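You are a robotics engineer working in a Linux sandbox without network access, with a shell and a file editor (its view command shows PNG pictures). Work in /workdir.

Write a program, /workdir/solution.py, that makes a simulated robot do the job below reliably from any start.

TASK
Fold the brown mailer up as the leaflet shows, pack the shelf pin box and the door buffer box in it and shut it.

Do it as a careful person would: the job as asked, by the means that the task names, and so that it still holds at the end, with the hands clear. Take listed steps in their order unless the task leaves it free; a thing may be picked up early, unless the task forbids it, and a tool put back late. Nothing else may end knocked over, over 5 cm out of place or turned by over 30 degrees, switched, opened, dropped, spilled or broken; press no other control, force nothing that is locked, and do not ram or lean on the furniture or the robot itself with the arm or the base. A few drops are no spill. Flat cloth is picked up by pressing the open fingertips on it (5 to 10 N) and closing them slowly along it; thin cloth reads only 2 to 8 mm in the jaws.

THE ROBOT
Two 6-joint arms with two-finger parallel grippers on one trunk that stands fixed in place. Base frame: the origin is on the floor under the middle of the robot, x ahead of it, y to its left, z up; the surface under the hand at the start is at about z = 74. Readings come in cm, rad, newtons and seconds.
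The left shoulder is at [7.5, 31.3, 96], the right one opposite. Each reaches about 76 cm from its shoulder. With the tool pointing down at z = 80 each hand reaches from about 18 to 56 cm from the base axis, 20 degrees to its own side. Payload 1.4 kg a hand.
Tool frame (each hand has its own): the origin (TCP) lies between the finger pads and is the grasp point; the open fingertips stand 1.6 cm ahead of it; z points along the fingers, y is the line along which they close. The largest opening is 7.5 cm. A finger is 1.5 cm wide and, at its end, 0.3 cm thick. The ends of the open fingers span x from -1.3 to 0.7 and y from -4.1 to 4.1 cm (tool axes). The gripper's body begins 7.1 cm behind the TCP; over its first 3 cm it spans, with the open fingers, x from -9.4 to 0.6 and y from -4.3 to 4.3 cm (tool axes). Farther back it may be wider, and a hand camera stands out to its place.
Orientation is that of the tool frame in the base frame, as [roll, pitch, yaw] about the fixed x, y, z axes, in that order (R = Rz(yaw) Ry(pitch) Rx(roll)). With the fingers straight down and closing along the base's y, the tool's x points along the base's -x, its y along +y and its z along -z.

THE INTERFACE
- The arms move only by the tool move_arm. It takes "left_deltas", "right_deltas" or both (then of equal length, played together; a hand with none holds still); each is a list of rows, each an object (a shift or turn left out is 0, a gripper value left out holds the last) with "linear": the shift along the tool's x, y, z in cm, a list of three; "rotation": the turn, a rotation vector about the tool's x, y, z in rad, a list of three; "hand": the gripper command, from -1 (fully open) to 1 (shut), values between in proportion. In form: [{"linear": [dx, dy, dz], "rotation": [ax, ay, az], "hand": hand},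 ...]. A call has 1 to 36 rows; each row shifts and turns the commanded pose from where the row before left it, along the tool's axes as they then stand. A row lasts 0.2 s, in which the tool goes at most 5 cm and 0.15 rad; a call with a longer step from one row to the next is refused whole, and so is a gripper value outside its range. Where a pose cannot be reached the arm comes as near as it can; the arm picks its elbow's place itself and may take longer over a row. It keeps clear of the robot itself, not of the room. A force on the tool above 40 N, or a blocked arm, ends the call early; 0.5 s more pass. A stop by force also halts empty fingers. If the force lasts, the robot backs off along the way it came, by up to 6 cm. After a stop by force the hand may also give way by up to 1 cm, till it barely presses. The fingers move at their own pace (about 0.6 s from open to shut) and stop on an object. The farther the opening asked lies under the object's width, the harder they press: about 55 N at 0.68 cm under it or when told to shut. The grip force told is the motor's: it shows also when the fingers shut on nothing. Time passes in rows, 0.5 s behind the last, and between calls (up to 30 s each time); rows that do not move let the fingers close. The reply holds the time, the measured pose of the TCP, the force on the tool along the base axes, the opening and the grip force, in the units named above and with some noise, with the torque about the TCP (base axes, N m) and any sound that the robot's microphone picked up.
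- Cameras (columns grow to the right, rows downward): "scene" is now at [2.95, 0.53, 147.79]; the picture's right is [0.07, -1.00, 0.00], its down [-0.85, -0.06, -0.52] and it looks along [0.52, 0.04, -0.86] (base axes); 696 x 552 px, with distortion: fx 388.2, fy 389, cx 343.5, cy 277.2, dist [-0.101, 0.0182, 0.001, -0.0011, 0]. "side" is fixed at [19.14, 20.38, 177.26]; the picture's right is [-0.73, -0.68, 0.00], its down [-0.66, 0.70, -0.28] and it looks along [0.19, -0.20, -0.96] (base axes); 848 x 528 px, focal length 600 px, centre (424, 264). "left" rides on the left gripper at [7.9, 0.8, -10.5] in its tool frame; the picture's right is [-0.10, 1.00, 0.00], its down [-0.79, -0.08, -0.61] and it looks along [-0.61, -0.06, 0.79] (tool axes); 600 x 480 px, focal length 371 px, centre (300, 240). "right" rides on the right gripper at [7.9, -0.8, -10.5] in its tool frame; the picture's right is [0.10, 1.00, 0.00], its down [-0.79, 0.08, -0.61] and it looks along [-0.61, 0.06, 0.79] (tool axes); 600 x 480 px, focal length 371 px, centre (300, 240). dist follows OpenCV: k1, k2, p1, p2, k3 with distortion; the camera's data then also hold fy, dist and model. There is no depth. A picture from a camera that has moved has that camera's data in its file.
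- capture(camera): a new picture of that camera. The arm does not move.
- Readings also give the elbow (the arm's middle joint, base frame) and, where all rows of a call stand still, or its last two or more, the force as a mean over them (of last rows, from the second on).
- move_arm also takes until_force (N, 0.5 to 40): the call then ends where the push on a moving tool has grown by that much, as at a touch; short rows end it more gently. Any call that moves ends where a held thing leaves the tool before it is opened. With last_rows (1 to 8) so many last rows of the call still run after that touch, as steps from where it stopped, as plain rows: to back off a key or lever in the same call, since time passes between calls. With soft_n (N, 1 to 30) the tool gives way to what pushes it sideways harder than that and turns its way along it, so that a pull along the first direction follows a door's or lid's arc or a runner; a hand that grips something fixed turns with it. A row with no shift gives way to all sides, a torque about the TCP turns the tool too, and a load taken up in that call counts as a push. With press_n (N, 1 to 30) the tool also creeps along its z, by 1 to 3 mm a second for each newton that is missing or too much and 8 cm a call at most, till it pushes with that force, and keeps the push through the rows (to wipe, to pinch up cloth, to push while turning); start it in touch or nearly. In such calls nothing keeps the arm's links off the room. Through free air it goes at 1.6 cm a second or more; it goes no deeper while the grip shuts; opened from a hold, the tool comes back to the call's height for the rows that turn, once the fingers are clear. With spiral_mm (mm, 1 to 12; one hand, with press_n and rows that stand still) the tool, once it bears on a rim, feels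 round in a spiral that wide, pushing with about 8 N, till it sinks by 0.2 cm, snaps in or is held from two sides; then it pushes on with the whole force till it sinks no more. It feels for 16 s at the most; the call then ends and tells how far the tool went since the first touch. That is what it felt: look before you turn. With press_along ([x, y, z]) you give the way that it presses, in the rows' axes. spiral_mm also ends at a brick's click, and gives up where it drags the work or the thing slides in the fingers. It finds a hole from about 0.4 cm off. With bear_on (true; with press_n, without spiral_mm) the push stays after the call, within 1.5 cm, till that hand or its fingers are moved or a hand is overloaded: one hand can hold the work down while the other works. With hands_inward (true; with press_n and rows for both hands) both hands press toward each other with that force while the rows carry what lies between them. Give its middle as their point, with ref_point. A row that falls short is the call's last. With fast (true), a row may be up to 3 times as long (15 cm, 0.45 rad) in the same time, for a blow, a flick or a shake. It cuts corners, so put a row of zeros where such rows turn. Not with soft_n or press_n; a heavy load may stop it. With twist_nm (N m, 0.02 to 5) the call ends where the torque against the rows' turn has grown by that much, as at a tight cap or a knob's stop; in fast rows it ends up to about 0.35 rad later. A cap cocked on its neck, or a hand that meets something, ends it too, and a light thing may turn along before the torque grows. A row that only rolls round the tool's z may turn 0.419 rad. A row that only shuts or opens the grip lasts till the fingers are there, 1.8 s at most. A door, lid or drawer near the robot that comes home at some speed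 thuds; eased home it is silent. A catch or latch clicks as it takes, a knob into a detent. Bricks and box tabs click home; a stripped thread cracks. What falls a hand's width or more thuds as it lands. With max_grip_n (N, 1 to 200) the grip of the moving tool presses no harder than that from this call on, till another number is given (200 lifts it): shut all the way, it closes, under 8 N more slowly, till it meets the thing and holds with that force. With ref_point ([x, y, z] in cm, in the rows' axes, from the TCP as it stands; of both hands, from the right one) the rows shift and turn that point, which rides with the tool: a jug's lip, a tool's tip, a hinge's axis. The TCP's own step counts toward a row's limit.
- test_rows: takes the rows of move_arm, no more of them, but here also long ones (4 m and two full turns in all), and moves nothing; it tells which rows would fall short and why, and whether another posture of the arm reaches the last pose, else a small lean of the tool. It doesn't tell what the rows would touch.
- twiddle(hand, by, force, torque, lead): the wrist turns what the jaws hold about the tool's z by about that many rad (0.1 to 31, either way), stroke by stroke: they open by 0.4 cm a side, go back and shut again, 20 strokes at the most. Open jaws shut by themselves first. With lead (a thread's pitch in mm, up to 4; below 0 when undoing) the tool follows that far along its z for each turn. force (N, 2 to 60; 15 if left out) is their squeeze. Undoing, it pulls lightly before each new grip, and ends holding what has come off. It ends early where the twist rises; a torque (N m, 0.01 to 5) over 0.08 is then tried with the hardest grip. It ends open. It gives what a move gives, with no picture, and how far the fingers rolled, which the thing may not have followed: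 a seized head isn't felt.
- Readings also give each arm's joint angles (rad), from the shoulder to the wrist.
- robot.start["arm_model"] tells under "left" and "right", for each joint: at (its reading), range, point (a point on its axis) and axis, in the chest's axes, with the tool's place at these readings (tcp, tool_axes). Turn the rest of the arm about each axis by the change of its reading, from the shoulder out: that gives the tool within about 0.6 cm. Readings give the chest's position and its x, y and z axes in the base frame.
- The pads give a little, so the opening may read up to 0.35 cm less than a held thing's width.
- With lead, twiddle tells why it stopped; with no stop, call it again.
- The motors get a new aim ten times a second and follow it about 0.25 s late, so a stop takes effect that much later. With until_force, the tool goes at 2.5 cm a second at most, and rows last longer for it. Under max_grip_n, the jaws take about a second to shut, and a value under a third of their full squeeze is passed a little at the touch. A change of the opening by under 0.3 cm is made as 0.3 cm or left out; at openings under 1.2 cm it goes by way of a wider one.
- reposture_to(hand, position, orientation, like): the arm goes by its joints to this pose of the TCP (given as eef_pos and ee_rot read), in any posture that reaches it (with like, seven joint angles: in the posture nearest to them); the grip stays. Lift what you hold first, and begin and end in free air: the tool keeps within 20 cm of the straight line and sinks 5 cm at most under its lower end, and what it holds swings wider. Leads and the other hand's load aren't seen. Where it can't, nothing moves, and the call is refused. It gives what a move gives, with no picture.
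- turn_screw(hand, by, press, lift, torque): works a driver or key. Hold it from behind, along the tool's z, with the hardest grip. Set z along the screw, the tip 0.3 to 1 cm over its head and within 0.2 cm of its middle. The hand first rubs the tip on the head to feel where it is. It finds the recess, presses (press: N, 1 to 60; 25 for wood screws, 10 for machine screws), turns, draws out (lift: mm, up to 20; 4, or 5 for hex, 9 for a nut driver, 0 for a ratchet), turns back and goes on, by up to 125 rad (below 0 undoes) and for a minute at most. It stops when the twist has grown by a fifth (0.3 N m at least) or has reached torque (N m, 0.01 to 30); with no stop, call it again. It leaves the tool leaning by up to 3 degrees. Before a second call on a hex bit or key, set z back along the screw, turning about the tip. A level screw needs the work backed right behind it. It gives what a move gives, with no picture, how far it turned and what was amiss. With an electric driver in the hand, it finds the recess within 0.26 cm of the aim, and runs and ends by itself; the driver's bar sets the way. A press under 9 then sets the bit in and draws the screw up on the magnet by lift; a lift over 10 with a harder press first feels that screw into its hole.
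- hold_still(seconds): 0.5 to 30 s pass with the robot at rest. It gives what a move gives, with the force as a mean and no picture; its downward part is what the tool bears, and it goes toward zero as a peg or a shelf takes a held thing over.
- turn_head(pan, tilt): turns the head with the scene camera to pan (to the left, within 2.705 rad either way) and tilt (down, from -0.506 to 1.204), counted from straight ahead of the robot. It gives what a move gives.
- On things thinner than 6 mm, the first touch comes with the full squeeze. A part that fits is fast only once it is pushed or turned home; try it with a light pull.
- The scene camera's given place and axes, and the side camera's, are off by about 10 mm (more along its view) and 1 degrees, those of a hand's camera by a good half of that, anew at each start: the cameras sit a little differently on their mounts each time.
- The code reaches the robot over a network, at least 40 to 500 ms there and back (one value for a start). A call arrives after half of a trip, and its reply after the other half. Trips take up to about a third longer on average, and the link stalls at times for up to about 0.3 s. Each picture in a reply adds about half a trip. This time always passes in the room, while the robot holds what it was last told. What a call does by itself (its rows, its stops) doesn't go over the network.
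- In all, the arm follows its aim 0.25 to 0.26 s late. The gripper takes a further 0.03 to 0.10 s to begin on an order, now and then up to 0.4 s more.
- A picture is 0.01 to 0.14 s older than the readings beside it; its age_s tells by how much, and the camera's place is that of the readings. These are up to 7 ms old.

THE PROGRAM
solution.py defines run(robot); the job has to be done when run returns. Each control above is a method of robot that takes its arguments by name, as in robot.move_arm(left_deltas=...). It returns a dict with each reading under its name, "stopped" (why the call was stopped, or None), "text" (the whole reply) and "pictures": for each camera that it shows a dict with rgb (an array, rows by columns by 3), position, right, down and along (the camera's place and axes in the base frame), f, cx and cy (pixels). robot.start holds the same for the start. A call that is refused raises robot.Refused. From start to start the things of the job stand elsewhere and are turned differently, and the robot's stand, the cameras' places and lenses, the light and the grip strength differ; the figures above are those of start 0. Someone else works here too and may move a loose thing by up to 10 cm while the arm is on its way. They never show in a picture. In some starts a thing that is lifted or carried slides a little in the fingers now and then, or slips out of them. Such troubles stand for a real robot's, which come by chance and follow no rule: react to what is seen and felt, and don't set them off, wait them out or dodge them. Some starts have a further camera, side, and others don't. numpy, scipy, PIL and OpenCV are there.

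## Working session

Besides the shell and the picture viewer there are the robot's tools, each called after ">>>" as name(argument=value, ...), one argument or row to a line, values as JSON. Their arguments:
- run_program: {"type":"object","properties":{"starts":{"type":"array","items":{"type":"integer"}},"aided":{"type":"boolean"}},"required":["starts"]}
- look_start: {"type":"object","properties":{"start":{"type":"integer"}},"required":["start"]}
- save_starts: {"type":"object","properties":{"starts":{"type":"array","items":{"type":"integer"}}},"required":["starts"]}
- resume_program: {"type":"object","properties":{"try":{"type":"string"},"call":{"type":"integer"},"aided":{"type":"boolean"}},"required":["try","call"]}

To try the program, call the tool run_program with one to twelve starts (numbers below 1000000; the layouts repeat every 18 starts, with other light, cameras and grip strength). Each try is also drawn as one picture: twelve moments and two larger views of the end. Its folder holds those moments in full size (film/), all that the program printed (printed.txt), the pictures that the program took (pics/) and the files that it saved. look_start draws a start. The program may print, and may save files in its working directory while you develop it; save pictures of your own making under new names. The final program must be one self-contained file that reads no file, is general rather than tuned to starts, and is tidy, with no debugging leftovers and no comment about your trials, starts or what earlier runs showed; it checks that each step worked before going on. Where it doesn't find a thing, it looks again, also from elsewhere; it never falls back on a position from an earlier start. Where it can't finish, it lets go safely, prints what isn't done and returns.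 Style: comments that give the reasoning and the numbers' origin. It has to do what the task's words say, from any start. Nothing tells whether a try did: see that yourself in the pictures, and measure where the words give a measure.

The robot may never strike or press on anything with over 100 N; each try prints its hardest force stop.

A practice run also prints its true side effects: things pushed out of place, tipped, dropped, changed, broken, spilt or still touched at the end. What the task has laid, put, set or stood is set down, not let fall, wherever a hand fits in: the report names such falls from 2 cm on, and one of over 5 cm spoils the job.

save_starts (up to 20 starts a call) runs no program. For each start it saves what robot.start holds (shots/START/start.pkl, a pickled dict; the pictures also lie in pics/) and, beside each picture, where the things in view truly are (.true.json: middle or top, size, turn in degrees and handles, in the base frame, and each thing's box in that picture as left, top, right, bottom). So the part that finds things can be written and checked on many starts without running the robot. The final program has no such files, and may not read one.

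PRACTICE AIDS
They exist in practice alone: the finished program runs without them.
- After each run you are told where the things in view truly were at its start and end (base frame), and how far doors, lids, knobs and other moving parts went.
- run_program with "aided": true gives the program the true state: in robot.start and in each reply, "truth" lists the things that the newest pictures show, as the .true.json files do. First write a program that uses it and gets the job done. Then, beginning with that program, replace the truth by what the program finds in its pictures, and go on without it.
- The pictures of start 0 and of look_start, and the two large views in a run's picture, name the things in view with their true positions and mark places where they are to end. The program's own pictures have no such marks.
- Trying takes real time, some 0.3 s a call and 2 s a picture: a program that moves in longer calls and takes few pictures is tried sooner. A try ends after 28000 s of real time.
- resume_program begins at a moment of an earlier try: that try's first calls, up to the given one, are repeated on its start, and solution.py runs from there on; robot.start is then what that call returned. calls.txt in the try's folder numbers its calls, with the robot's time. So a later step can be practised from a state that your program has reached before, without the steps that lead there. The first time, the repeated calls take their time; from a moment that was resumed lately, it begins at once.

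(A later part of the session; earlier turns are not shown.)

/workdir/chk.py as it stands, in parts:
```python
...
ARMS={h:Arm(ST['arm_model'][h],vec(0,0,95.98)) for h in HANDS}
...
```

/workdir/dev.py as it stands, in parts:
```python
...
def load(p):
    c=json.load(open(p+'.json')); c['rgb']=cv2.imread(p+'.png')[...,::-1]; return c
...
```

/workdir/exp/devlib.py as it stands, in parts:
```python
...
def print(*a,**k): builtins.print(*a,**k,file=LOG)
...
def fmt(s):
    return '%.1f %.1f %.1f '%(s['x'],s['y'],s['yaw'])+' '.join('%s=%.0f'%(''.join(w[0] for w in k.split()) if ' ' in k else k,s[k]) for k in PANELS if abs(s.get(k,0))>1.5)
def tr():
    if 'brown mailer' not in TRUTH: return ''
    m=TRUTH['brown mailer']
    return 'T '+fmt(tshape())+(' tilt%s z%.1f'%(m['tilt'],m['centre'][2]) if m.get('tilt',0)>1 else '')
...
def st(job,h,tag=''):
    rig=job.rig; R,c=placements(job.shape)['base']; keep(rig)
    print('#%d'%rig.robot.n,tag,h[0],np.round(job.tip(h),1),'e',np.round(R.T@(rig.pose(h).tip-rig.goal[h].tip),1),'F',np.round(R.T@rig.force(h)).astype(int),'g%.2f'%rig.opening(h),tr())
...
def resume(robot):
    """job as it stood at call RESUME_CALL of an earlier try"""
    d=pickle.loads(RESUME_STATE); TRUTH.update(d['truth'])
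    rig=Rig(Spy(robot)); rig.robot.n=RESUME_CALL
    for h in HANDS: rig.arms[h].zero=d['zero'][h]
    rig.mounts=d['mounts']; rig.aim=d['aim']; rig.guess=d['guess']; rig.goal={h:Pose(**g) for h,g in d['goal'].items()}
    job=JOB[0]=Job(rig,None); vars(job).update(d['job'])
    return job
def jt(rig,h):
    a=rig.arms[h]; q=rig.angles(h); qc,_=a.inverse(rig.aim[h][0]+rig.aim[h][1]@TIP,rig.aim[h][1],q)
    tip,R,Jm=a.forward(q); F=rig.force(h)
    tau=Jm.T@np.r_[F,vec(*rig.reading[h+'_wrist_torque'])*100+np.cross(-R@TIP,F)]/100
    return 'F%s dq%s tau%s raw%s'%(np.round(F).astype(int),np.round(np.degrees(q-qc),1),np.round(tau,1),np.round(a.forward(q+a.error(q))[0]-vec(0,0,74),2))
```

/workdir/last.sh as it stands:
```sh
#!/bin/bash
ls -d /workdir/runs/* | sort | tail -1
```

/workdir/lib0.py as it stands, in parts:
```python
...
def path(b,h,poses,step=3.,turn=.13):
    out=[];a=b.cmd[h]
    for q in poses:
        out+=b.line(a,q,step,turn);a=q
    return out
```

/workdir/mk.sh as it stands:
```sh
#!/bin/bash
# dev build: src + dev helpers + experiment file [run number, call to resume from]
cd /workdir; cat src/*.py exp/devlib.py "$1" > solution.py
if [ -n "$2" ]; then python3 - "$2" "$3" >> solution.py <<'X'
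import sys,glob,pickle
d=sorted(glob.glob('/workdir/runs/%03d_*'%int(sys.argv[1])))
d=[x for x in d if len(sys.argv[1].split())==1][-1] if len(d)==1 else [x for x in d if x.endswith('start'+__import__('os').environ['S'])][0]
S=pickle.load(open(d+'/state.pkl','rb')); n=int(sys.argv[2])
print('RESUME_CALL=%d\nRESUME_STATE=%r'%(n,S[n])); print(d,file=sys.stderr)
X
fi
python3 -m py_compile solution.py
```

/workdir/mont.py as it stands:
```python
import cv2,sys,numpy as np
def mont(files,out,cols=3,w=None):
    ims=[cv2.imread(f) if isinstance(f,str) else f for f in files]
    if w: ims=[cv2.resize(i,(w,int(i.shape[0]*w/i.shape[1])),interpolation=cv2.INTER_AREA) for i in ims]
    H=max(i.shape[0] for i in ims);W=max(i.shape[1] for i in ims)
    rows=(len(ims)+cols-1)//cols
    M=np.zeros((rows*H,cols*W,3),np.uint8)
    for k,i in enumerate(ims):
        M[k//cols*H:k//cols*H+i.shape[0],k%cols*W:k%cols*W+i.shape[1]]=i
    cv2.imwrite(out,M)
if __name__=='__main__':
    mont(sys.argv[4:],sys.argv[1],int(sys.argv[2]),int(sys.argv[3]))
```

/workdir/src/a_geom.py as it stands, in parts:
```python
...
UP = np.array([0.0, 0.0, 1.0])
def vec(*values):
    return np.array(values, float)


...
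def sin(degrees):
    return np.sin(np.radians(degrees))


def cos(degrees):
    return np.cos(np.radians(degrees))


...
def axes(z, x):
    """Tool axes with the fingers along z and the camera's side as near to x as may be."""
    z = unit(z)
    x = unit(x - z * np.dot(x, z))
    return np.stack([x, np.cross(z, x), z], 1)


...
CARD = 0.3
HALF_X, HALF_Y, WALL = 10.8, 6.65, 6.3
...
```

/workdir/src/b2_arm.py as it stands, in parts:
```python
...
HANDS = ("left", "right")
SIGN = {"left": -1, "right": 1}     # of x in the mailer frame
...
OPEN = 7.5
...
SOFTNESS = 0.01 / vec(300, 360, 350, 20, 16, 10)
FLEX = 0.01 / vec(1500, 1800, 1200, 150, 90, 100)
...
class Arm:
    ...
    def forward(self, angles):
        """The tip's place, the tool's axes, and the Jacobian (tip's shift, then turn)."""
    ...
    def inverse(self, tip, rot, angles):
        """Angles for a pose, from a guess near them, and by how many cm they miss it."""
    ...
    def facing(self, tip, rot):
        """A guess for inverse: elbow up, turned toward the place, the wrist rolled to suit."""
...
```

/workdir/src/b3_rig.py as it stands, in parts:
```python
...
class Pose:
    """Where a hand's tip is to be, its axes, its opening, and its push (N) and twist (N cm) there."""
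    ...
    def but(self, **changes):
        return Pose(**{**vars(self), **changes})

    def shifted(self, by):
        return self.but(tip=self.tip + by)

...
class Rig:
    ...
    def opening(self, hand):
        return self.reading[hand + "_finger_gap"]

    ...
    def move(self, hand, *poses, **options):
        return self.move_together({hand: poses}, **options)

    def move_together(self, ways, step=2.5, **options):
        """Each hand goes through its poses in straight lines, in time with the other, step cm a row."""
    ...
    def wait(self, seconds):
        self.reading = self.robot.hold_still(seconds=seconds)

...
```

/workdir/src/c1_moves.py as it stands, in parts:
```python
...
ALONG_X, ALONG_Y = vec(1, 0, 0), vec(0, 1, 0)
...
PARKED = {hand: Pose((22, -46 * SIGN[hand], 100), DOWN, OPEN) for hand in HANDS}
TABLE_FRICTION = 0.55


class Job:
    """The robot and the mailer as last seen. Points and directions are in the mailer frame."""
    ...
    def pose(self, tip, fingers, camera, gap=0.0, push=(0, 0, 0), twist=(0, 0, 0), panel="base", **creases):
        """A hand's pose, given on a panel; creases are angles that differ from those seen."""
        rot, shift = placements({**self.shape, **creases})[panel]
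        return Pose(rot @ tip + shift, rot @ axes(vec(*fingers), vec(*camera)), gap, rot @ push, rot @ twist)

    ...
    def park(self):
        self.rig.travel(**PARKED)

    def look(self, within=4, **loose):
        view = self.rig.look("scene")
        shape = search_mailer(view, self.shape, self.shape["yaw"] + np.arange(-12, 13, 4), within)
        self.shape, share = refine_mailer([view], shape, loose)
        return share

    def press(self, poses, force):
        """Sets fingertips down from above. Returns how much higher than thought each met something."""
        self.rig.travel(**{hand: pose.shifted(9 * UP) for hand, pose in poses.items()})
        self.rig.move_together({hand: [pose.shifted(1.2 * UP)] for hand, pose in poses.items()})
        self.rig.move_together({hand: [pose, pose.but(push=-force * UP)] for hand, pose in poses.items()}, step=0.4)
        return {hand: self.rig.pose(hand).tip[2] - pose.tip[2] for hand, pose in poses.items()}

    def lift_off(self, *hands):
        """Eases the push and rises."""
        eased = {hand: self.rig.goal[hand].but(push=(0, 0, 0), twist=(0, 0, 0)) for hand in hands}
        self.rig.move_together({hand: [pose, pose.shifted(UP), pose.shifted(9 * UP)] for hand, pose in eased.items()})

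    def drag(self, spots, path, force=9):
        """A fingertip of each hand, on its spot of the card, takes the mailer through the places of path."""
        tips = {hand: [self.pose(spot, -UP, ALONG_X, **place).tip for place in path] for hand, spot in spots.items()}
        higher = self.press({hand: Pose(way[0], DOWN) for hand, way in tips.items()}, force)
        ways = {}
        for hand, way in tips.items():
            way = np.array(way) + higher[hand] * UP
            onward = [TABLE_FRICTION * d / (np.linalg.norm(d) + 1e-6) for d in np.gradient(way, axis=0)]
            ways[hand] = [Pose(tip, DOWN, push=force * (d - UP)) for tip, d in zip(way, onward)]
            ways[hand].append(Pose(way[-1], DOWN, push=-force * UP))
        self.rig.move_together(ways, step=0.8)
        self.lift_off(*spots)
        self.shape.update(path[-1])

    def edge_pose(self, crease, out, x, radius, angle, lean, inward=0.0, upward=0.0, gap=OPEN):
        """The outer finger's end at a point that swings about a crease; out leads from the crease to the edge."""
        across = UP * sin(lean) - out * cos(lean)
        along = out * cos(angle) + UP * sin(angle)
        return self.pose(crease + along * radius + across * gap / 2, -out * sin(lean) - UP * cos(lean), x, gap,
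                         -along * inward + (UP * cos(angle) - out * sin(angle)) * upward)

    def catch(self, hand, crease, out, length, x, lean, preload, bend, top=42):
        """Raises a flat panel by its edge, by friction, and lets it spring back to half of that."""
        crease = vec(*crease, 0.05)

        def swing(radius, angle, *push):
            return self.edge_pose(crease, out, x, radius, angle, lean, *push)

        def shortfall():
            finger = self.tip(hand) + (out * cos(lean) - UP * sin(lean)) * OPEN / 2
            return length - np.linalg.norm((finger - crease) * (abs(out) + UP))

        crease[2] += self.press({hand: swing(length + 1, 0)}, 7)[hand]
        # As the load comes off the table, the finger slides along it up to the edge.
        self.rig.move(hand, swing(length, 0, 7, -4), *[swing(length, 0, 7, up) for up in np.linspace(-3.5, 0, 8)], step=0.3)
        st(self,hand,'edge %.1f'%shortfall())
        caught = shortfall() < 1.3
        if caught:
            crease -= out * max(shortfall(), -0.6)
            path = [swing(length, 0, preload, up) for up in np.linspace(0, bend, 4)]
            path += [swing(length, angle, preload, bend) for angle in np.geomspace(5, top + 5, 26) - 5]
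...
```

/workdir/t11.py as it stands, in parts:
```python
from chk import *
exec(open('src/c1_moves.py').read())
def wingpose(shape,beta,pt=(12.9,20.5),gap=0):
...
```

View /workdir/start0/pics/000_scene.png

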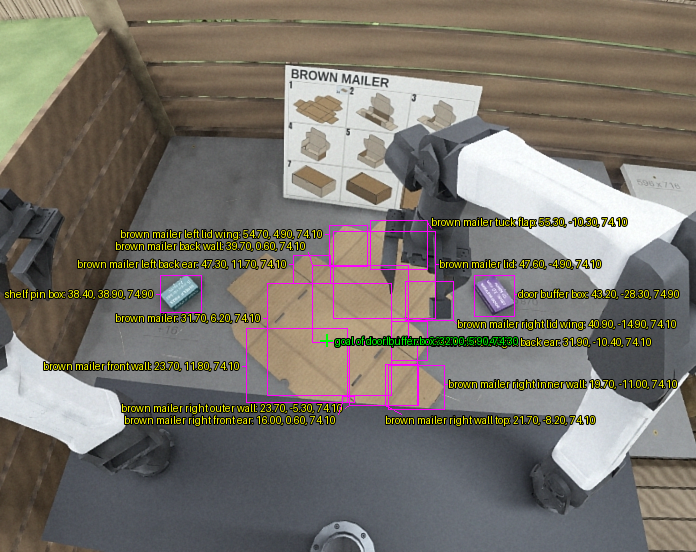

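```bash
cd /workdir && cat chk.py dev.py; ls v pics | head -80; cat runs/025_start4/log.txt; cat runs/026_start4/log.txt; ls runs/025_start4/pics; python3 -c "
import json
d=json.load(open('shots/0/pics/000_scene.true.json'))
for t in d if isinstance(d,list) else d.get('things',d): print(t)
" | cut -c1-400 | head -40
```

```text
from dev import *
ST=pickle.load(open('/workdir/shots/0/start.pkl','rb'))
ARMS={h:Arm(ST['arm_model'][h],vec(0,0,95.98)) for h in HANDS}
def tool_points(gap):
    P=[];L=[]
    for s in (-1,1):
        for b in np.arange(0,8.8,.5):
            t=np.interp(b,[0,3.1,4.9,7.6,8.8],[.3,.8,1.5,2.7,2.7])
            for x in np.linspace(.6,-.6-.93*min(b,7.6),2+int(b)):
                for y in (0,t): P.append((x,s*(gap/2+y),-b));L.append('tip' if b<2.6 else 'finger')
    for x in np.linspace(-9.5,.5,6):
        for y in np.linspace(-4.8,4.8,6):
            for z in (-8.7,-11.7): P.append((x,y,z));L.append('body')
    for z in np.arange(-13,-29,-2.5):
        for a in range(0,360,45): P.append((-4.5+4*cos(a),4*sin(a),z));L.append('wrist')
    for t in np.linspace(0,1,5):
        for y in (-1.8,1.8):
            for z in (-10.8,-13.5): P.append((t*9.4,y,z));L.append('cam')
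    return np.array(P),np.array(L)
def panel_dist(P,shape):
    out={}
    for n,(R,t) in placements(shape).items():
        Q=(P-t)@R; poly=np.array(PANELS[n][3],float); c=poly.mean(0); d=np.full(len(P),-1e9)
        for a,b in zip(poly,np.roll(poly,-1,0)):
            m=unit([(b-a)[1],-(b-a)[0]]); m*=np.sign(m@(a-c)); d=np.maximum(d,(Q[:,:2]-a)@m)
        out[n]=np.hypot(np.maximum(d,0),np.maximum(np.abs(Q[:,2]-.15)-.15,0))
    return out
def world(p):
    P,L=tool_points(p.gap); return P@p.rot.T+p.tip,L
def check(hand,p,shape=None,other=None,tag='',skip=(),quiet=False):
    a=ARMS[hand]; q,miss=a.inverse(p.tip,p.rot,a.facing(p.tip,p.rot))
    m=np.degrees(np.minimum(q-a.limits[0],a.limits[1]-q)); P,L=world(p); far=L!='tip'
    plat=np.linalg.norm(np.maximum(np.c_[P[:,0]-16.5,np.abs(P[:,1])-42,P[:,2]-89.5],0),axis=1).min()
    s='%s miss%.1f q%s marg j%d:%.0f tab %.1f plat %.1f'%(tag,miss,np.round(np.degrees(q)).astype(int),np.argmin(m)+1,m.min(),P[far,2].min()-74,plat)
    if shape:
        D=panel_dist(P[far],shape); w=sorted((d.min(),n,L[far][d.argmin()]) for n,d in D.items() if n not in skip)[:2]
        s+=' | '+', '.join('%s/%s %.1f'%(n,l,d) for d,n,l in w)
    if other is not None:
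        O,_=world(other); s+=' | hands %.1f'%np.linalg.norm(P[:,None]-O[None],axis=2).min()
    if not quiet: print(s)
    return miss,m.min()
import pickle,json,glob,sys,os
for f in sorted(glob.glob('/workdir/src/[ab]*.py')): exec(compile(open(f).read(),f,'exec'))
np.set_printoptions(precision=2,suppress=True,linewidth=170)
def load(p):
    c=json.load(open(p+'.json')); c['rgb']=cv2.imread(p+'.png')[...,::-1]; return c
def draw(v,cam,shape,k=1,reach=0):
    im=cv2.resize(np.clip(v.rgb[...,::-1],0,255).astype(np.uint8),None,fx=k,fy=k,interpolation=cv2.INTER_CUBIC)
    for n,(R,t) in placements(shape).items():
        P=SLABS[n][len(SLABS[n])//2:]@R.T+t
        if ((P-cam[0])@cam[1][:,2]).min()<1: continue
        cv2.polylines(im,[np.round(((v.project(P,cam)+.5)*k-.5)*16).astype(np.int32)],True,(0,0,255),1,cv2.LINE_AA,4)
    if reach:
        i,f,n,_=match_outline(v,cam,shape,reach)
        for q in f: cv2.circle(im,tuple(np.round((q+.5)*k-.5).astype(int)),1,(0,255,0),-1)
    return im
def grid(ims,cols,w):
    ims=[cv2.resize(i,(w,int(w*ims[0].shape[0]/ims[0].shape[1])),interpolation=cv2.INTER_AREA) for i in ims]
    while len(ims)%cols: ims.append(ims[0]*0)
    return np.vstack([np.hstack(ims[i:i+cols]) for i in range(0,len(ims),cols)])
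pics:

v:
a.png
b.png
c.png
c11.png
c34.png
c5.png
fits.pkl
m.png
#43 (15, 5, 45, -5, 40, 20)[-1.  3.]-3 r [11.8 19.   6.3] e [-0.1 -0.1 -0.3] F [ 0  7 -5] g0.25 T 30.3 -1.2 -91.0 back=16 lid=3 rw=45
#44 (45, 6, 40, -15, 42, 20)[-2.  3.]-5 r [12.1 14.2 11.4] e [-0.  -0.  -0.3] F [ 0  7 -3] g0.25 T 30.3 -1.3 -92.0 back=44 lid=5 rw=41
#45 (85, 6, 30, -22, 42, 20)[-3.  0.]-6 r [12.6  5.5 13.8] e [ 0.1  0.1 -0.2] F [3 4 0] g0.25 T 30.3 -1.3 -92.0 back=82 lid=7 rw=32
#46 (50, 3, 35, -25, 5, 0)[-1.  1.]-6 r [12.4 13.4 11.8] e [ 0.1 -0.3 -0.3] F [ 0 -6 -2] g0.25 T 30.3 -1.2 -91.0 back=51 rw=36
#47 (48, -10, 35, -25, 0, -35)[-4.  4.]-78 r [12.4 15.3 10.6] e [ 0.1 -0.3 -0.4] F [-1 -5 -5] g0.22 T 30.3 -1.2 -91.0 back=49 lid=-13 rw=38
#48 (52, -28, 35, -25, 5, -40)[-7.  3.]-92 r [12.6 16.4  9.3] e [ 0.3 -0.3 -0.6] F [-1 -5 -6] g0.22 T 30.2 -1.3 -92.0 back=48 lid=-27 rw=39
#49 (75, -38, 25, -28, 30, -40)[-12.  -1.]-104 r [13.  12.5 11.3] e [ 0.4 -1.  -0.6] F [ 3 11 -1] g0.22 T 30.0 -1.3 -93.0 back=80 lid=-49 rw=30
#50 (100, -48, 15, -33, 42, -40)[-12.  -7.]-92 r [13.3  8.2 12.1] e [ 0.6 -1.3 -0.7] F [ 3 10  1] g0.22 T 29.9 -1.3 -93.0 back=105 lid=-58 rw=19
#51 (135, -70, 10, -42, 45, -40)[ -7. -12.]-56 r [13.5  3.8 11. ] e [ 0.7 -1.  -0.7] F [4 6 6] g0.21 T 29.9 -1.3 -93.0 back=135 lid=-74 rw=12
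#52 (168, -98, 10, -50, 60, -40)[ -2. -16.]-21 r [13.6  1.8  9.3] e [ 0.7 -0.7  0.6] F [14  3 27] g0.22 T 29.9 -1.3 -93.0 back=152 lid=-84 rbe=-40 rw=11 lbe=-40
#53 (140, -80, 10, -42, 25, -25)[-4. -7.]-26 r [13.8  3.8 10.3] e [ 1.  -1.3 -0.7] F [-2 -3  4] g0.21 T 29.9 -1.3 -93.0 back=140 lid=-81 rbe=-35 rw=11 lbe=-35
#54 (95, -48, 15, -33, 0, 0)[0. 0.]0 r [13.7  9.9 12. ] e [ 0.9 -0.7 -0.6] F [2 0 1] g0.21 T 29.9 -1.3 -93.0 back=87 lid=-40 rbe=-35 rw=16 lbe=-35
#56 free r [16.7 11.9 15.5] e [-0.2  0.2  0.2] F [-2 -6  0] g4.00 T 29.9 -1.3 -93.0 back=82 lid=-40 rbe=-35 rw=19 lbe=-35
#58  r [16.7 11.9 15.5] e [-0.2  0.2  0.3] F [-1 -3  0] g4.00 T 29.9 -1.3 -93.0 back=82 lid=-40 rbe=-35 rw=19 lbe=-35
0.7931034482758621 29.0 -1.0 -92.9 back=85 lid=-48 rbe=-34 rw=15 lbe=-34 T 29.9 -1.3 -93.0 back=82 lid=-40 rbe=-35 rw=19 lbe=-35
079_scene.json
079_scene.png
{'name': 'brown mailer', 'centre': [31.7, 6.2, 74.1], 'size': [21.6, 13.3, 0.3], 'yaw': -125.0, 'tilt': 0, 'foot_top_z': [74.0, 74.3], 'box': [267, 283, 391, 395]}
{'name': 'shelf pin box', 'centre': [38.4, 38.9, 74.9], 'size': [7.0, 4.5, 1.9], 'yaw': 140.0, 'tilt': 0, 'foot_top_z': [74.0, 75.9], 'box': [160, 275, 201, 312]}
{'name': 'brown mailer inside', 'top': [32.0, 5.9, 74.3], 'size': [17.2, 10.6], 'yaw': -125.0}
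{'name': 'door buffer box', 'centre': [43.2, -28.3, 74.9], 'size': [7.5, 5.0, 1.8], 'yaw': 30.0, 'tilt': 0, 'foot_top_z': [74.0, 75.8], 'box': [474, 275, 514, 316]}
{'name': 'brown mailer right back ear', 'centre': [31.9, -10.4, 74.1], 'handles': [[30.2, -12.2, 74.1]], 'moves': 'turns', 'axis': [-0.82, 0.57, 0.0], 'pivot': [33.8, -8.1, 74.1], 'now': 0.0, 'shut_open': [90.0, 0.0], 'box': [391, 321, 427, 360]}
{'name': 'brown mailer right outer wall', 'centre': [23.7, -5.3, 74.1], 'moves': 'turns', 'axis': [-0.82, 0.57, 0.0], 'pivot': [25.5, -2.7, 74.1], 'now': 0.0, 'shut_open': [90.0, 0.0], 'box': [349, 344, 417, 405]}
{'name': 'brown mailer right wall top', 'centre': [21.7, -8.2, 74.1], 'moves': 'turns', 'axis': [-0.82, 0.57, 0.0], 'pivot': [21.9, -7.9, 74.1], 'now': 0.0, 'shut_open': [90.0, 0.0], 'box': [385, 364, 418, 405]}
{'name': 'brown mailer right lid wing', 'centre': [40.9, -14.9, 74.1], 'handles': [[40.8, -17.6, 74.1]], 'moves': 'turns', 'axis': [-0.82, 0.57, 0.0], 'pivot': [42.0, -12.8, 74.1], 'now': 0.0, 'shut_open': [90.0, 0.0], 'box': [405, 281, 453, 320]}
{'name': 'brown mailer back wall', 'centre': [39.7, 0.6, 74.1], 'moves': 'turns', 'axis': [-0.57, -0.82, 0.0], 'pivot': [37.1, 2.4, 74.1], 'now': -0.0, 'shut_open': [90.0, 0.0], 'box': [312, 265, 408, 342]}
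{'name': 'brown mailer right inner wall', 'centre': [19.7, -11.0, 74.1], 'handles': [[18.4, -12.9, 74.1]], 'moves': 'turns', 'axis': [-0.82, 0.57, 0.0], 'pivot': [21.5, -8.4, 74.1], 'now': 0.0, 'shut_open': [90.0, 0.0], 'box': [388, 365, 444, 409]}
{'name': 'brown mailer lid', 'centre': [47.6, -4.9, 74.1], 'moves': 'turns', 'axis': [-0.57, -0.82, 0.0], 'pivot': [42.3, -1.2, 74.1], 'now': -0.0, 'shut_open': [90.0, 0.0], 'box': [333, 231, 435, 318]}
{'name': 'brown mailer right front ear', 'centre': [16.0, 0.6, 74.1], 'handles': [[15.0, -1.6, 74.1]], 'moves': 'turns', 'axis': [-0.82, 0.57, 0.0], 'pivot': [17.6, 3.2, 74.1], 'now': -0.0, 'shut_open': [90.0, 0.0], 'box': [342, 396, 354, 402]}
{'name': 'brown mailer front wall', 'centre': [23.7, 11.8, 74.1], 'moves': 'turns', 'axis': [0.57, 0.82, 0.0], 'pivot': [26.2, 10.0, 74.1], 'now': 0.0, 'shut_open': [90.0, 0.0], 'box': [246, 328, 347, 402]}
{'name': 'brown mailer tuck flap', 'centre': [55.3, -10.3, 74.1], 'handles': [[56.9, -11.4, 74.1]], 'moves': 'turns', 'axis': [-0.57, -0.82, 0.0], 'pivot': [53.0, -8.6, 74.1], 'now': -0.0, 'shut_open': [90.0, 0.0], 'box': [370, 220, 427, 269]}
{'name': 'brown mailer left back ear', 'centre': [47.3, 11.7, 74.1], 'handles': [[48.4, 13.9, 74.1]], 'moves': 'turns', 'axis': [0.82, -0.57, 0.0], 'pivot': [45.8, 9.1, 74.1], 'now': 0.0, 'shut_open': [90.0, 0.0], 'box': [293, 255, 330, 283]}
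{'name': 'brown mailer left lid wing', 'centre': [54.7, 4.9, 74.1], 'handles': [[57.1, 5.9, 74.1]], 'moves': 'turns', 'axis': [0.82, -0.57, 0.0], 'pivot': [53.1, 3.1, 74.1], 'now': 0.0, 'shut_open': [90.0, 0.0], 'box': [329, 225, 367, 266]}
```

```bash
cd /workdir && python3 - <<'X'
s=open('src/c1_moves.py').read()
i=s.index('    def drag(')
s=s[:i]+'''    def drag(self, spots, path, force=9):
        """A fingertip of each hand, on its spot of the card, takes the mailer through the places of path."""
        tips = {hand: [self.pose(spot, -UP, ALONG_X, **place).tip for place in path] for hand, spot in spots.items()}
        higher = self.press({hand: Pose(way[0], STANDING[hand]) for hand, way in tips.items()}, force)
        ways = {}
        for hand, way in tips.items():
            way = np.array(way) + higher[hand] * UP
            onward = [TABLE_FRICTION * d / (np.linalg.norm(d) + 1e-6) for d in np.gradient(way, axis=0)]
            ways[hand] = [Pose(tip, STANDING[hand], push=force * (d - UP)) for tip, d in zip(way, onward)]
            ways[hand].append(Pose(way[-1], STANDING[hand], push=-force * UP))
        self.rig.move_together(ways, step=0.8)
        self.lift_off(*spots)
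        self.shape.update(path[-1])

    def pinch_up(self, hand, crease, out, length, side, tilt=0, top=45, squeeze=14, press=24, bend=6):
        """Raises a flat panel with one hand; out leads from its crease to its edge, side along the crease."""
        inset = (OPEN - length) / 2
        pivot = vec(*crease, CARD) - out * (inset + FINGER)

        def rolled(lean, width, gap, down, up):
            across = out * cos(lean) + UP * sin(lean)
            normal = UP * cos(lean) - out * sin(lean)
            lever = across * (width / 2 + FINGER)
            return self.pose(pivot + lever, -normal * cos(tilt) - side * sin(tilt), side, gap,
                             normal * up - UP * down, np.cross(lever, normal * up + UP * down))

        level = -np.degrees(CARD / OPEN)
        pivot[2] += self.press({hand: rolled(level, OPEN, OPEN, 0, 0)}, 10)[hand]
        st(self,hand,'down %.2f'%pivot[2])
        self.rig.move(hand, rolled(level, OPEN, OPEN, press, -4))
        self.rig.move(hand, *[rolled(level, OPEN - inset, 0, press, -4)] * 6, max_grip_n=squeeze)
        st(self,hand,'shut')
        width = self.rig.opening(hand)
        if width > length - 0.5:
            for a in DEV_A:
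                self.rig.move(hand, rolled(min(a,top), width, 0, press, bend), step=0.7); st(self,hand,'lean %d'%a)
                if self.rig.opening(hand) < length - 1: break
        raised = self.rig.opening(hand) > length - 1
        self.rig.move(hand, self.rig.goal[hand].but(gap=OPEN), max_grip_n=200)
        self.lift_off(hand)
        return raised
DEV_A=(0,5,12,25,45)
'''
s=s.replace("TABLE_FRICTION = 0.55\n","TABLE_FRICTION = 0.55\nFINGER = 0.3        # thickness at the end\nSTANDING = {hand: axes(vec(0.1, 0.2 * SIGN[hand], -1), vec(0, -SIGN[hand], 0)) for hand in HANDS}\n")
open('src/c1_moves.py','w').write(s)
X
cat > exp/g5.py <<'X'
def run(robot):
    job=resume(robot); rig=job.rig; h='right'
    job.lift_off('left'); job.park()
    job.shape.update({'back':85,'lid':-45,'left back ear':-30,'right back ear':-30,'right wing':15})
    loose={'back':10,'lid':10,'left back ear':15,'right back ear':15,'right wing':15}
    print(job.look(**loose),fmt(job.shape),tr())
    a=vec(job.shape['x'],job.shape['y'],job.shape['yaw']); b=vec(36,0,-90)
    job.drag({'left':vec(-20.5,-1,.3),'right':vec(20.5,-1,.3)},[dict(zip(('x','y','yaw'),a+(b-a)*t)) for t in np.linspace(0,1,6)])
    job.park(); print(job.look(**loose),fmt(job.shape),tr()); rig.wait(.5); st(job,h)
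    ok=job.pinch_up(h,(6,-HALF_Y),-ALONG_Y,WALL,ALONG_X,tilt=5); rig.look('scene'); rig.wait(.5); st(job,h,str(ok))
X
./mk.sh exp/g5.py 25 58 && python3 dry.py
```

```text
park:638<run:776 n=14 marg 4.3 lj4
drag:668<run:781 n=14 card 0.4 rbody/right wing
lift_off:656<drag:669<run:781 n=8 card 0.4 rbody/right wing
park:638<run:782 n=12 marg 4.3 lj4
press:649<pinch_up:685<run:783 n=4 plat 2.9 r
press:650<pinch_up:685<run:783 n=7 plat 2.9 r
pinch_up:687<run:783 n=5 plat 2.9 r
dry ok, about 35 s/workdir/runs/025_start4
```

>>> resume_program(
  try="025_start4",
  call=58,
  aided=true,
)

```text
start 4: the program ran to its end; ended at 184 s after 21 calls; force stops 0; side effects: none; picture: runs/027_start4/film.png
truly, at the start (base frame, cm): brown mailer middle [30.3, -1.3, 74.1], turned -91.0 degrees; shelf pin box middle [39.8, 30.0, 74.9], turned -76.0 degrees; brown mailer inside top [30.7, -1.3, 74.3], turned -91.0 degrees; door buffer box middle [21.1, -36.4, 74.9], turned 23.0 degrees; brown mailer left outer wall middle [30.6, 12.7, 74.1], turned to 0.0 degrees (shut 90.0, open 0.0); brown mailer right outer wall middle [29.9, -15.3, 74.1], turned to 0.0 degrees (shut 90.0, open 0.0); brown mailer left wall top middle [30.7, 16.2, 74.1], turned to 0.0 degrees (shut 90.0, open 0.0); brown mailer right wall top middle [29.8, -18.8, 74.1], turned to 0.0 degrees (shut 90.0, open 0.0); brown mailer left inner wall middle [30.8, 19.6, 74.1], turned to 0.0 degrees (shut 90.0, open 0.0); brown mailer right back ear middle [39.6, -15.0, 74.1], turned to 0.0 degrees (shut 90.0, open 0.0); brown mailer left back ear middle [40.3, 12.0, 74.1], turned to 0.0 degrees (shut 90.0, open 0.0); brown mailer right inner wall middle [29.7, -22.2, 74.1], turned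 to 0.0 degrees (shut 90.0, open 0.0); brown mailer left front ear middle [20.9, 12.4, 74.1], turned to -0.0 degrees (shut 90.0, open 0.0); brown mailer right front ear middle [20.3, -14.5, 74.1], turned to -0.0 degrees (shut 90.0, open 0.0); brown mailer back wall middle [40.1, -1.5, 74.1], turned to -0.0 degrees (shut 90.0, open 0.0); brown mailer front wall middle [20.5, -1.0, 74.1], turned to 0.0 degrees (shut 90.0, open 0.0)
truly, at the end (base frame, cm): brown mailer middle [30.0, -1.3, 74.3], turned -93.0 degrees; shelf pin box middle [39.8, 30.0, 74.9], turned -76.0 degrees; brown mailer inside top [30.4, -1.3, 74.4], turned -93.0 degrees; door buffer box middle [21.1, -36.4, 74.9], turned 23.0 degrees; brown mailer right front ear middle [19.6, -14.3, 74.2], turned to 0.0 degrees (shut 90.0, open 0.0); brown mailer front wall middle [20.2, -0.8, 74.2], turned to 0.0 degrees (shut 90.0, open 0.0); brown mailer right outer wall middle [29.3, -15.3, 74.2], turned to -0.3 degrees (shut 90.0, open 0.0); brown mailer right lid wing middle [42.0, -13.9, 85.1], turned to 18.8 degrees (shut 90.0, open 0.0); brown mailer right wall top middle [29.1, -18.8, 74.2], turned to -0.0 degrees (shut 90.0, open 0.0); brown mailer back wall middle [37.2, -1.7, 77.4], turned to 79.3 degrees (shut 90.0, open 0.0); brown mailer lid middle [42.9, -2.0, 84.4], turned to -41.8 degrees (shut 90.0, open 0.0); brown mailer right back ear middle [38.1, -14.7, 76.9], turned to -32.5 degrees (shut 90.0, open 0.0); brown mailer right inner wall middle [28.9, -22.2, 74.2], turned to 0.0 degrees (shut 90.0, open 0.0); brown mailer left front ear middle [21.0, 12.6, 74.3], turned to 0.2 degrees (shut 90.0, open 0.0); brown mailer left outer wall middle [30.7, 12.7, 74.2], turned to -0.9 degrees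 (shut 90.0, open 0.0); brown mailer tuck flap middle [50.2, -2.3, 90.1], turned to 0.0 degrees (shut 90.0, open 0.0)
truly, parts that move: brown mailer left outer wall turns from 90 (shut) to 0 (open) degrees: 0 at the start, -1.2 to 0 on the way, -0.9 at the end; brown mailer right outer wall turns from 90 (shut) to 0 (open) degrees: 0 at the start, -0.5 to 0 on the way, -0.3 at the end; brown mailer left wall top turns from 90 (shut) to 0 (open) degrees: 0 at the start, 0 to 0.4 on the way, 0.4 at the end; brown mailer right wall top turns from 90 (shut) to 0 (open) degrees: 0 at the start, 0 to 0 on the way, -0 at the end; brown mailer left inner wall turns from 90 (shut) to 0 (open) degrees: 0 at the start, 0 to 0.8 on the way, 0.7 at the end; brown mailer right back ear turns from 90 (shut) to 0 (open) degrees: 0 at the start, -35.2 to 0 on the way, -32.5 at the end; brown mailer left back ear turns from 90 (shut) to 0 (open) degrees: 0 at the start, -35.2 to 0 on the way, -34.8 at the end; brown mailer right inner wall turns from 90 (shut) to 0 (open) degrees: 0 at the start, 0 to 0 on the way, 0 at the end
```

```bash
cd /workdir && cat runs/027_start4/log.txt; tail -24 runs/027_start4/calls.txt | cut -c1-200; ls runs/027_start4/pics
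```

```text
0.7862068965517242 29.1 -1.0 -92.9 back=85 lid=-48 rbe=-34 rw=15 lbe=-34 T 29.9 -1.3 -93.0 back=82 lid=-40 rbe=-35 rw=19 lbe=-35
0.7891156462585034 29.1 -1.0 -92.5 back=82 lid=-48 rbe=-32 rw=15 lbe=-34 T 30.0 -1.3 -93.0 back=82 lid=-40 rbe=-32 rw=19 lbe=-35
#69  r [45.3 -5.  26.1] e [0.1 0.1 0.1] F [ 1  0 -1] g7.50 T 30.0 -1.3 -93.0 back=82 lid=-40 rbe=-32 rw=19 lbe=-35
   TEXT 70 ["right hand out of reach, approached as far as the arm can: row 16 (row 16: the arm would meet the robot's body; short by 1.4 cm and 0.035 rad)"]
   TEXT 71 ["right hand out of reach, approached as far as the arm can: row 1 (row 1: the arm would meet the robot's body; short by 2.3 cm and 0.0 rad)"]
   TEXT 72 ["right hand out of reach, approached as far as the arm can: row 1 (row 1: the arm would meet the robot's body; short by 0.5 cm and 0.0 rad)"]
#72 down 9.92 r [ 6.7 -8.7  9.8] e [ 0. -0. -0.] F [-1  0  0] g7.50 T 30.0 -1.3 -93.0 back=79 lid=-42 rbe=-32 rw=19 lbe=-35
   TEXT 73 ["right hand out of reach, approached as far as the arm can: row 1 (row 1: the arm would meet the robot's body; short by 0.6 cm and 0.017 rad)"]
   TEXT 74 ["right hand out of reach, approached as far as the arm can: row 1 (row 1: the arm would meet the robot's body; short by 0.5 cm and 0.017 rad)"]
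#74 shut r [ 6.7 -8.7  9.8] e [ 0. -0. -0.] F [0 0 2] g6.62 T 30.0 -1.3 -93.0 back=79 lid=-42 rbe=-32 rw=19 lbe=-35
   TEXT 75 ["right hand out of reach, approached as far as the arm can: row 2 (row 2: the arm would meet the robot's body; short by 0.5 cm and 0.035 rad)"]
#75 lean 0 r [ 6.6 -9.1  9.6] e [ 0. -0. -0.] F [ 3 -2 -2] g4.82 T 30.0 -1.3 -93.0 back=79 lid=-42 rbe=-32 rw=19 lbe=-35
#79 False r [ 6.9 -9.3 18.5] e [ 0.3 -0.2 -0.1] F [-1  0 -2] g7.50 T 30.0 -1.3 -93.0 back=79 lid=-42 rbe=-32 rw=19 lbe=-35
56 138.8 s move_arm
57 139.2 s capture
58 141.2 s hold_still
59 144.3 s move_arm
60 148.0 s move_arm
61 148.4 s capture
62 152.1 s move_arm
63 153.7 s move_arm
64 156.0 s move_arm
65 160.7 s move_arm
66 163.1 s move_arm
67 166.5 s move_arm
68 166.9 s capture
69 168.5 s hold_still
70 172.5 s move_arm
71 173.6 s move_arm
72 174.7 s move_arm
73 175.7 s move_arm
74 177.3 s move_arm
75 178.7 s move_arm
76 180.2 s move_arm
77 182.2 s move_arm
78 182.6 s capture
79 184.1 s hold_still
087_scene.json
087_scene.png
095_scene.json
095_scene.png
106_scene.json
106_scene.png
```

View /workdir/runs/027_start4/film.png

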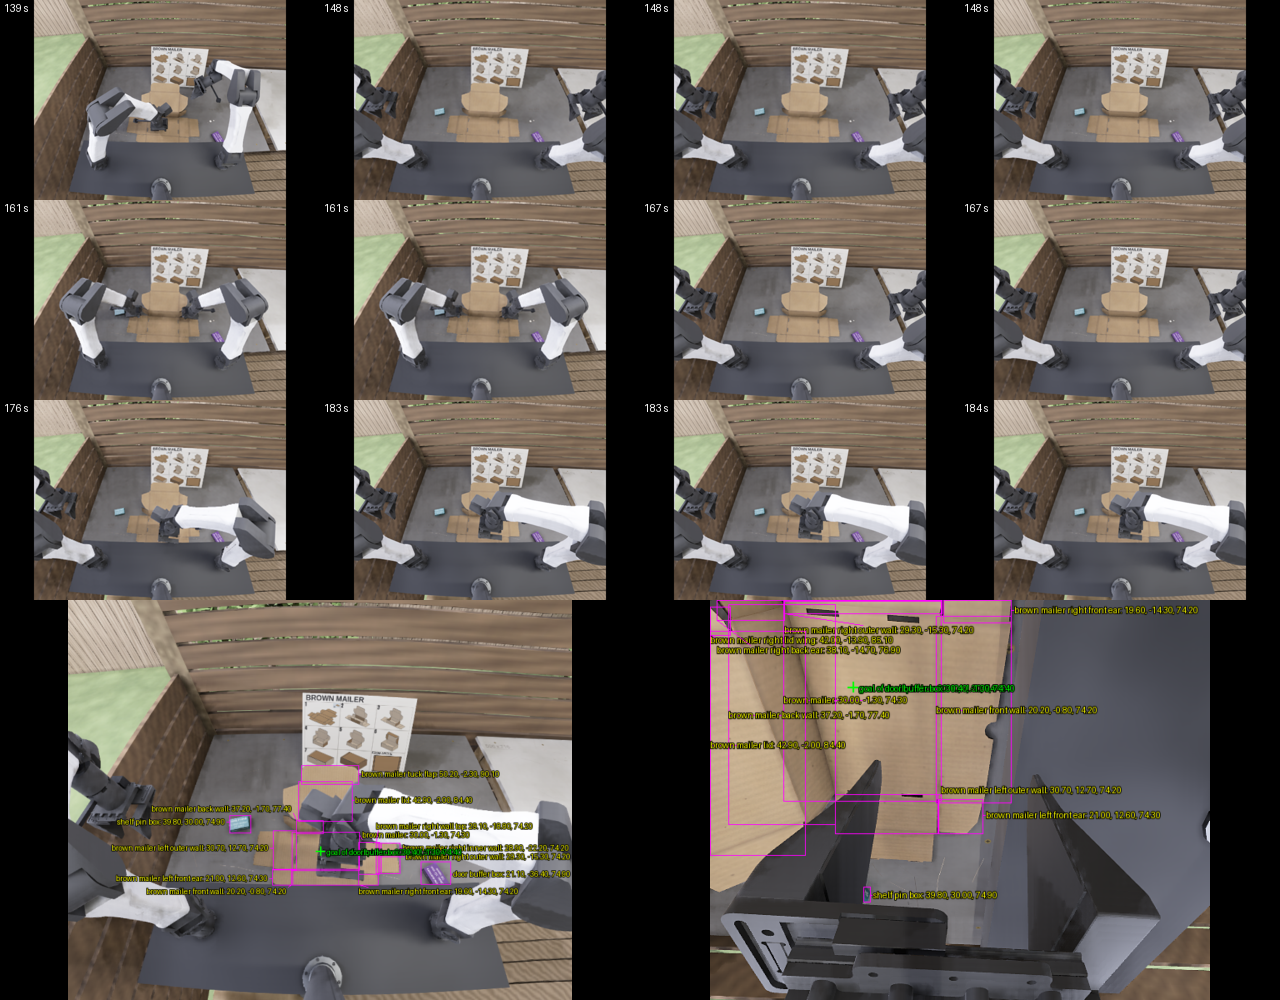

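```bash
cd /workdir && ls runs/027_start4/film; cat > exp/g6.py <<'X'
def run(robot):
    job=resume(robot); rig=job.rig; h='right'
    for g in HANDS: st(job,g,'pressed'); print(jt(rig,g))
    rig.look('scene'); rig.look('right')
    for k in range(5):
        rig.move_together({g:[rig.goal[g].but(push=(5,0,-9)).shifted(vec(1,0,0))] for g in HANDS},step=.5)
        for g in HANDS: st(job,g,'k')
X
./mk.sh exp/g6.py 27 64 && python3 dry.py
```

```text
00_139s.png
01_148s.png
02_148s.png
03_148s.png
04_161s.png
05_161s.png
06_167s.png
07_167s.png
08_176s.png
09_183s.png
10_183s.png
11_184s.png
dry ok, about 5 s/workdir/runs/027_start4
```

>>> resume_program(
  try="027_start4",
  call=64,
  aided=true,
)

```text
start 4: the program ran to its end; ended at 164 s after 7 calls; force stops 0; side effects: spares right inner is still touched; picture: runs/028_start4/film.png
truly, at the start (base frame, cm): brown mailer middle [30.3, -1.3, 74.1], turned -91.0 degrees; shelf pin box middle [39.8, 30.0, 74.9], turned -76.0 degrees; brown mailer inside top [30.7, -1.3, 74.3], turned -91.0 degrees; door buffer box middle [21.1, -36.4, 74.9], turned 23.0 degrees; brown mailer left outer wall middle [30.6, 12.7, 74.1], turned to 0.0 degrees (shut 90.0, open 0.0); brown mailer right outer wall middle [29.9, -15.3, 74.1], turned to 0.0 degrees (shut 90.0, open 0.0); brown mailer left wall top middle [30.7, 16.2, 74.1], turned to 0.0 degrees (shut 90.0, open 0.0); brown mailer right wall top middle [29.8, -18.8, 74.1], turned to 0.0 degrees (shut 90.0, open 0.0); brown mailer left inner wall middle [30.8, 19.6, 74.1], turned to 0.0 degrees (shut 90.0, open 0.0); brown mailer right back ear middle [39.6, -15.0, 74.1], turned to 0.0 degrees (shut 90.0, open 0.0); brown mailer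 left back ear middle [40.3, 12.0, 74.1], turned to 0.0 degrees (shut 90.0, open 0.0); brown mailer right inner wall middle [29.7, -22.2, 74.1], turned to 0.0 degrees (shut 90.0, open 0.0); brown mailer left front ear middle [20.9, 12.4, 74.1], turned to -0.0 degrees (shut 90.0, open 0.0); brown mailer right front ear middle [20.3, -14.5, 74.1], turned to -0.0 degrees (shut 90.0, open 0.0); brown mailer back wall middle [40.1, -1.5, 74.1], turned to -0.0 degrees (shut 90.0, open 0.0); brown mailer front wall middle [20.5, -1.0, 74.1], turned to 0.0 degrees (shut 90.0, open 0.0)
truly, at the end (base frame, cm): brown mailer middle [32.6, -1.5, 74.2], turned -96.0 degrees; shelf pin box middle [39.8, 30.0, 74.9], turned -76.0 degrees; brown mailer inside top [33.0, -1.6, 74.3], turned -96.0 degrees; door buffer box middle [21.1, -36.4, 74.9], turned 23.0 degrees; brown mailer right inner wall middle [30.6, -22.3, 74.1], turned to 0.1 degrees (shut 90.0, open 0.0); brown mailer left inner wall middle [34.7, 19.3, 74.2], turned to 0.0 degrees (shut 90.0, open 0.0); brown mailer right wall top middle [30.9, -18.9, 74.1], turned to -0.0 degrees (shut 90.0, open 0.0); brown mailer left wall top middle [34.3, 15.9, 74.2], turned to 0.1 degrees (shut 90.0, open 0.0); brown mailer right outer wall middle [31.2, -15.5, 74.2], turned to -0.1 degrees (shut 90.0, open 0.0); brown mailer left outer wall middle [34.0, 12.4, 74.2], turned to -0.1 degrees (shut 90.0, open 0.0); brown mailer left back ear middle [42.4, 10.7, 76.9], turned to -28.6 degrees (shut 90.0, open 0.0); brown mailer right back ear middle [39.9, -15.4, 76.9], turned to -29.1 degrees (shut 90.0, open 0.0); brown mailer right front ear middle [21.7, -14.0, 74.2], turned to -0.0 degrees (shut 90.0, open 0.0); brown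 mailer left front ear middle [24.3, 12.8, 74.2], turned to 0.2 degrees (shut 90.0, open 0.0); brown mailer left lid wing middle [46.6, 9.2, 84.6], turned to 0.2 degrees (shut 90.0, open 0.0); brown mailer right lid wing middle [43.8, -14.6, 85.2], turned to 18.8 degrees (shut 90.0, open 0.0)
truly, parts that move: brown mailer left outer wall turns from 90 (shut) to 0 (open) degrees: 0 at the start, -0.1 to 0 on the way, -0.1 at the end; brown mailer right outer wall turns from 90 (shut) to 0 (open) degrees: 0 at the start, -0.2 to 0 on the way, -0.1 at the end; brown mailer left wall top turns from 90 (shut) to 0 (open) degrees: 0 at the start, -0.1 to 0.1 on the way, 0.1 at the end; brown mailer right wall top turns from 90 (shut) to 0 (open) degrees: 0 at the start, 0 to 0 on the way, -0 at the end; brown mailer left inner wall turns from 90 (shut) to 0 (open) degrees: 0 at the start, 0 to 0.1 on the way, 0 at the end; brown mailer right back ear turns from 90 (shut) to 0 (open) degrees: 0 at the start, -35.2 to 0 on the way, -29.1 at the end; brown mailer left back ear turns from 90 (shut) to 0 (open) degrees: 0 at the start, -35.2 to 0 on the way, -28.6 at the end; brown mailer right inner wall turns from 90 (shut) to 0 (open) degrees: 0 at the start, 0 to 0.2 on the way, 0.1 at the end
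```

```bash
cd /workdir && d=$(./last.sh); cat $d/log.txt; ls $d/pics
```

```text
#64 pressed l [-20.6  -1.1   0.3] e [-0.1 -0.1  0. ] F [ 0 -2 10] g0.00 T 29.9 -1.3 -93.0 back=82 lid=-40 rbe=-35 rw=19 lbe=-35
F[-2  0 10] dq[ 0.  -0.3 -0.4 -0.2  0.8 -0.3] tau[ 0.2 -2.  -0.8  0.2  0.1  0. ] raw[28.9  19.7   0.27]
#64 pressed r [20.3 -0.9  0.5] e [-0.2  0.1  0.2] F [ 0  0 15] g0.00 T 29.9 -1.3 -93.0 back=82 lid=-40 rbe=-35 rw=19 lbe=-35
F[ 0  0 15] dq[ 0.3 -0.4 -0.7 -0.   0.7  0.2] tau[ 0.  -3.2 -2.6 -0.5  0.2 -0.1] raw[ 26.94 -21.33   0.39]
#67 k l [-20.9  -0.4   0.4] e [-0.3 -0.4  0.1] F [ 1 -4  8] g0.00 T 30.3 -1.4 -94.0 back=82 lid=-40 rbe=-34 rw=19 lbe=-33
#67 k r [20.6 -0.9  0.4] e [ 0.2 -0.9  0.1] F [ 0 -6 18] g0.00 T 30.3 -1.4 -94.0 back=82 lid=-40 rbe=-34 rw=19 lbe=-33
#68 k l [-20.8   0.2   0.3] e [-0.2 -0.8  0. ] F [ 0 -8 12] g0.00 T 30.6 -1.4 -94.0 back=82 lid=-40 rbe=-33 rw=19 lbe=-32
#68 k r [20.7 -0.8  0.4] e [ 0.3 -1.8  0.1] F [ -1 -10  20] g0.00 T 30.6 -1.4 -94.0 back=82 lid=-40 rbe=-33 rw=19 lbe=-32
#69 k l [-20.9   0.5   0.3] e [-0.2 -1.5  0. ] F [  0 -10  16] g0.00 T 30.7 -1.4 -94.0 back=82 lid=-40 rbe=-33 rw=19 lbe=-32
#69 k r [20.8 -0.9  0.3] e [ 0.4 -2.9  0. ] F [ -2 -10  25] g0.00 T 30.7 -1.4 -94.0 back=82 lid=-40 rbe=-33 rw=19 lbe=-32
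#70 k l [-20.9   1.6   0.3] e [-0.2 -1.4 -0. ] F [ 0 -7 13] g0.00 T 31.3 -1.4 -95.0 back=82 lid=-40 rbe=-32 rw=19 lbe=-31
#70 k r [20.7 -0.5  0.4] e [ 0.4 -3.5  0.1] F [  0 -10  23] g0.00 T 31.3 -1.4 -95.0 back=82 lid=-40 rbe=-32 rw=19 lbe=-31
#71 k l [-20.8   3.8   0.3] e [-0.  -0.2  0. ] F [ 0 -6  4] g0.00 T 32.6 -1.5 -96.0 back=82 lid=-40 rbe=-29 rw=19 lbe=-29
#71 k r [20.6  0.8  0.4] e [ 0.4 -3.2  0.1] F [ -1 -10  20] g0.00 T 32.6 -1.5 -96.0 back=82 lid=-40 rbe=-29 rw=19 lbe=-29
093_scene.json
093_scene.png
094_right.json
094_right.png
```

```bash
cd /workdir && python3 mont.py v/m.png 2 600 runs/028_start4/pics/093_scene.png runs/027_start4/film/04_161s.png; python3 - <<'X'
from chk import *
a=ARMS['right']
for name,f,c in (('STAND',(.1,.2,-1),(0,-1,0)),('vert out',(0,0,-1),(0,-1,0)),('DOWN',(0,0,-1),(-1,0,0)),('back',(-.2,0,-1),(0,-1,0)),('back2',(-.2,.2,-1),(0,-1,0)),('DOWN fw',(.2,0,-1),(-1,0,0))):
    R=axes(vec(*f),vec(*c)); tip=vec(30,-20,74.3)
    q,m=a.inverse(tip,R,a.facing(tip,R)); J=a.forward(q)[2][:3]; K=np.linalg.inv(J@np.diag(SOFTNESS+FLEX)@J.T); print(name,m,np.round(np.degrees(q)),'\n',K)
print(a.points-a.tool[0], a.axes, np.degrees(a.limits))
X
```

```text
STAND 5.8770710776211835e-05 [ 26.  16. 144.  10.  82. -64.] 
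 [[  4.2   -0.5  -10.16]
 [ -0.5    3.23  -0.38]
 [-10.16  -0.38  53.97]]
vert out 7.214961435188428e-06 [ 31.  24. 132.  23.  90. -59.] 
 [[ 2.82 -1.21 -3.55]
 [-1.21  4.07  5.33]
 [-3.55  5.33 34.27]]
DOWN 0.0008585503500951053 [ 19.  27. 127.  26.  90.  19.] 
 [[ 2.48 -0.54  2.22]
 [-0.54  3.34 -1.43]
 [ 2.22 -1.43 29.95]]
back 0.00017945548454337336 [ 28.  32. 121.  37.  85. -63.] 
 [[ 2.51 -0.22  1.8 ]
 [-0.22  3.95  4.02]
 [ 1.8   4.02 25.06]]
back2 0.00291289372494047 [ 22.  28. 126.  33.  76. -68.] 
 [[ 2.38 -0.45  2.17]
 [-0.45  3.33 -0.  ]
 [ 2.17 -0.   28.95]]
DOWN fw 1.4144627832558708e-05 [ 22.  19. 139.  11.  94.  22.] 
 [[ 2.7  -0.28 -4.25]
 [-0.28  3.31 -2.27]
 [-4.25 -2.27 44.69]]
[[-26.17 -21.2   -3.31]
 [-24.53 -20.06   0.78]
 [-16.36 -14.43  25.25]
 [  4.37  -0.11  24.03]
 [  7.65   2.15  16.64]
 [  4.4   -0.07  13.1 ]] [[ 0.    0.    1.  ]
 [-0.57  0.82  0.  ]
 [-0.57  0.82  0.  ]
 [-0.57  0.82  0.  ]
 [-0.82 -0.57 -0.  ]
 [ 0.    0.01 -1.  ]] [[-148.  -88.    2.  -88.    2. -118.]
 [ 173.  118.  175.   88.  178.  118.]]
```

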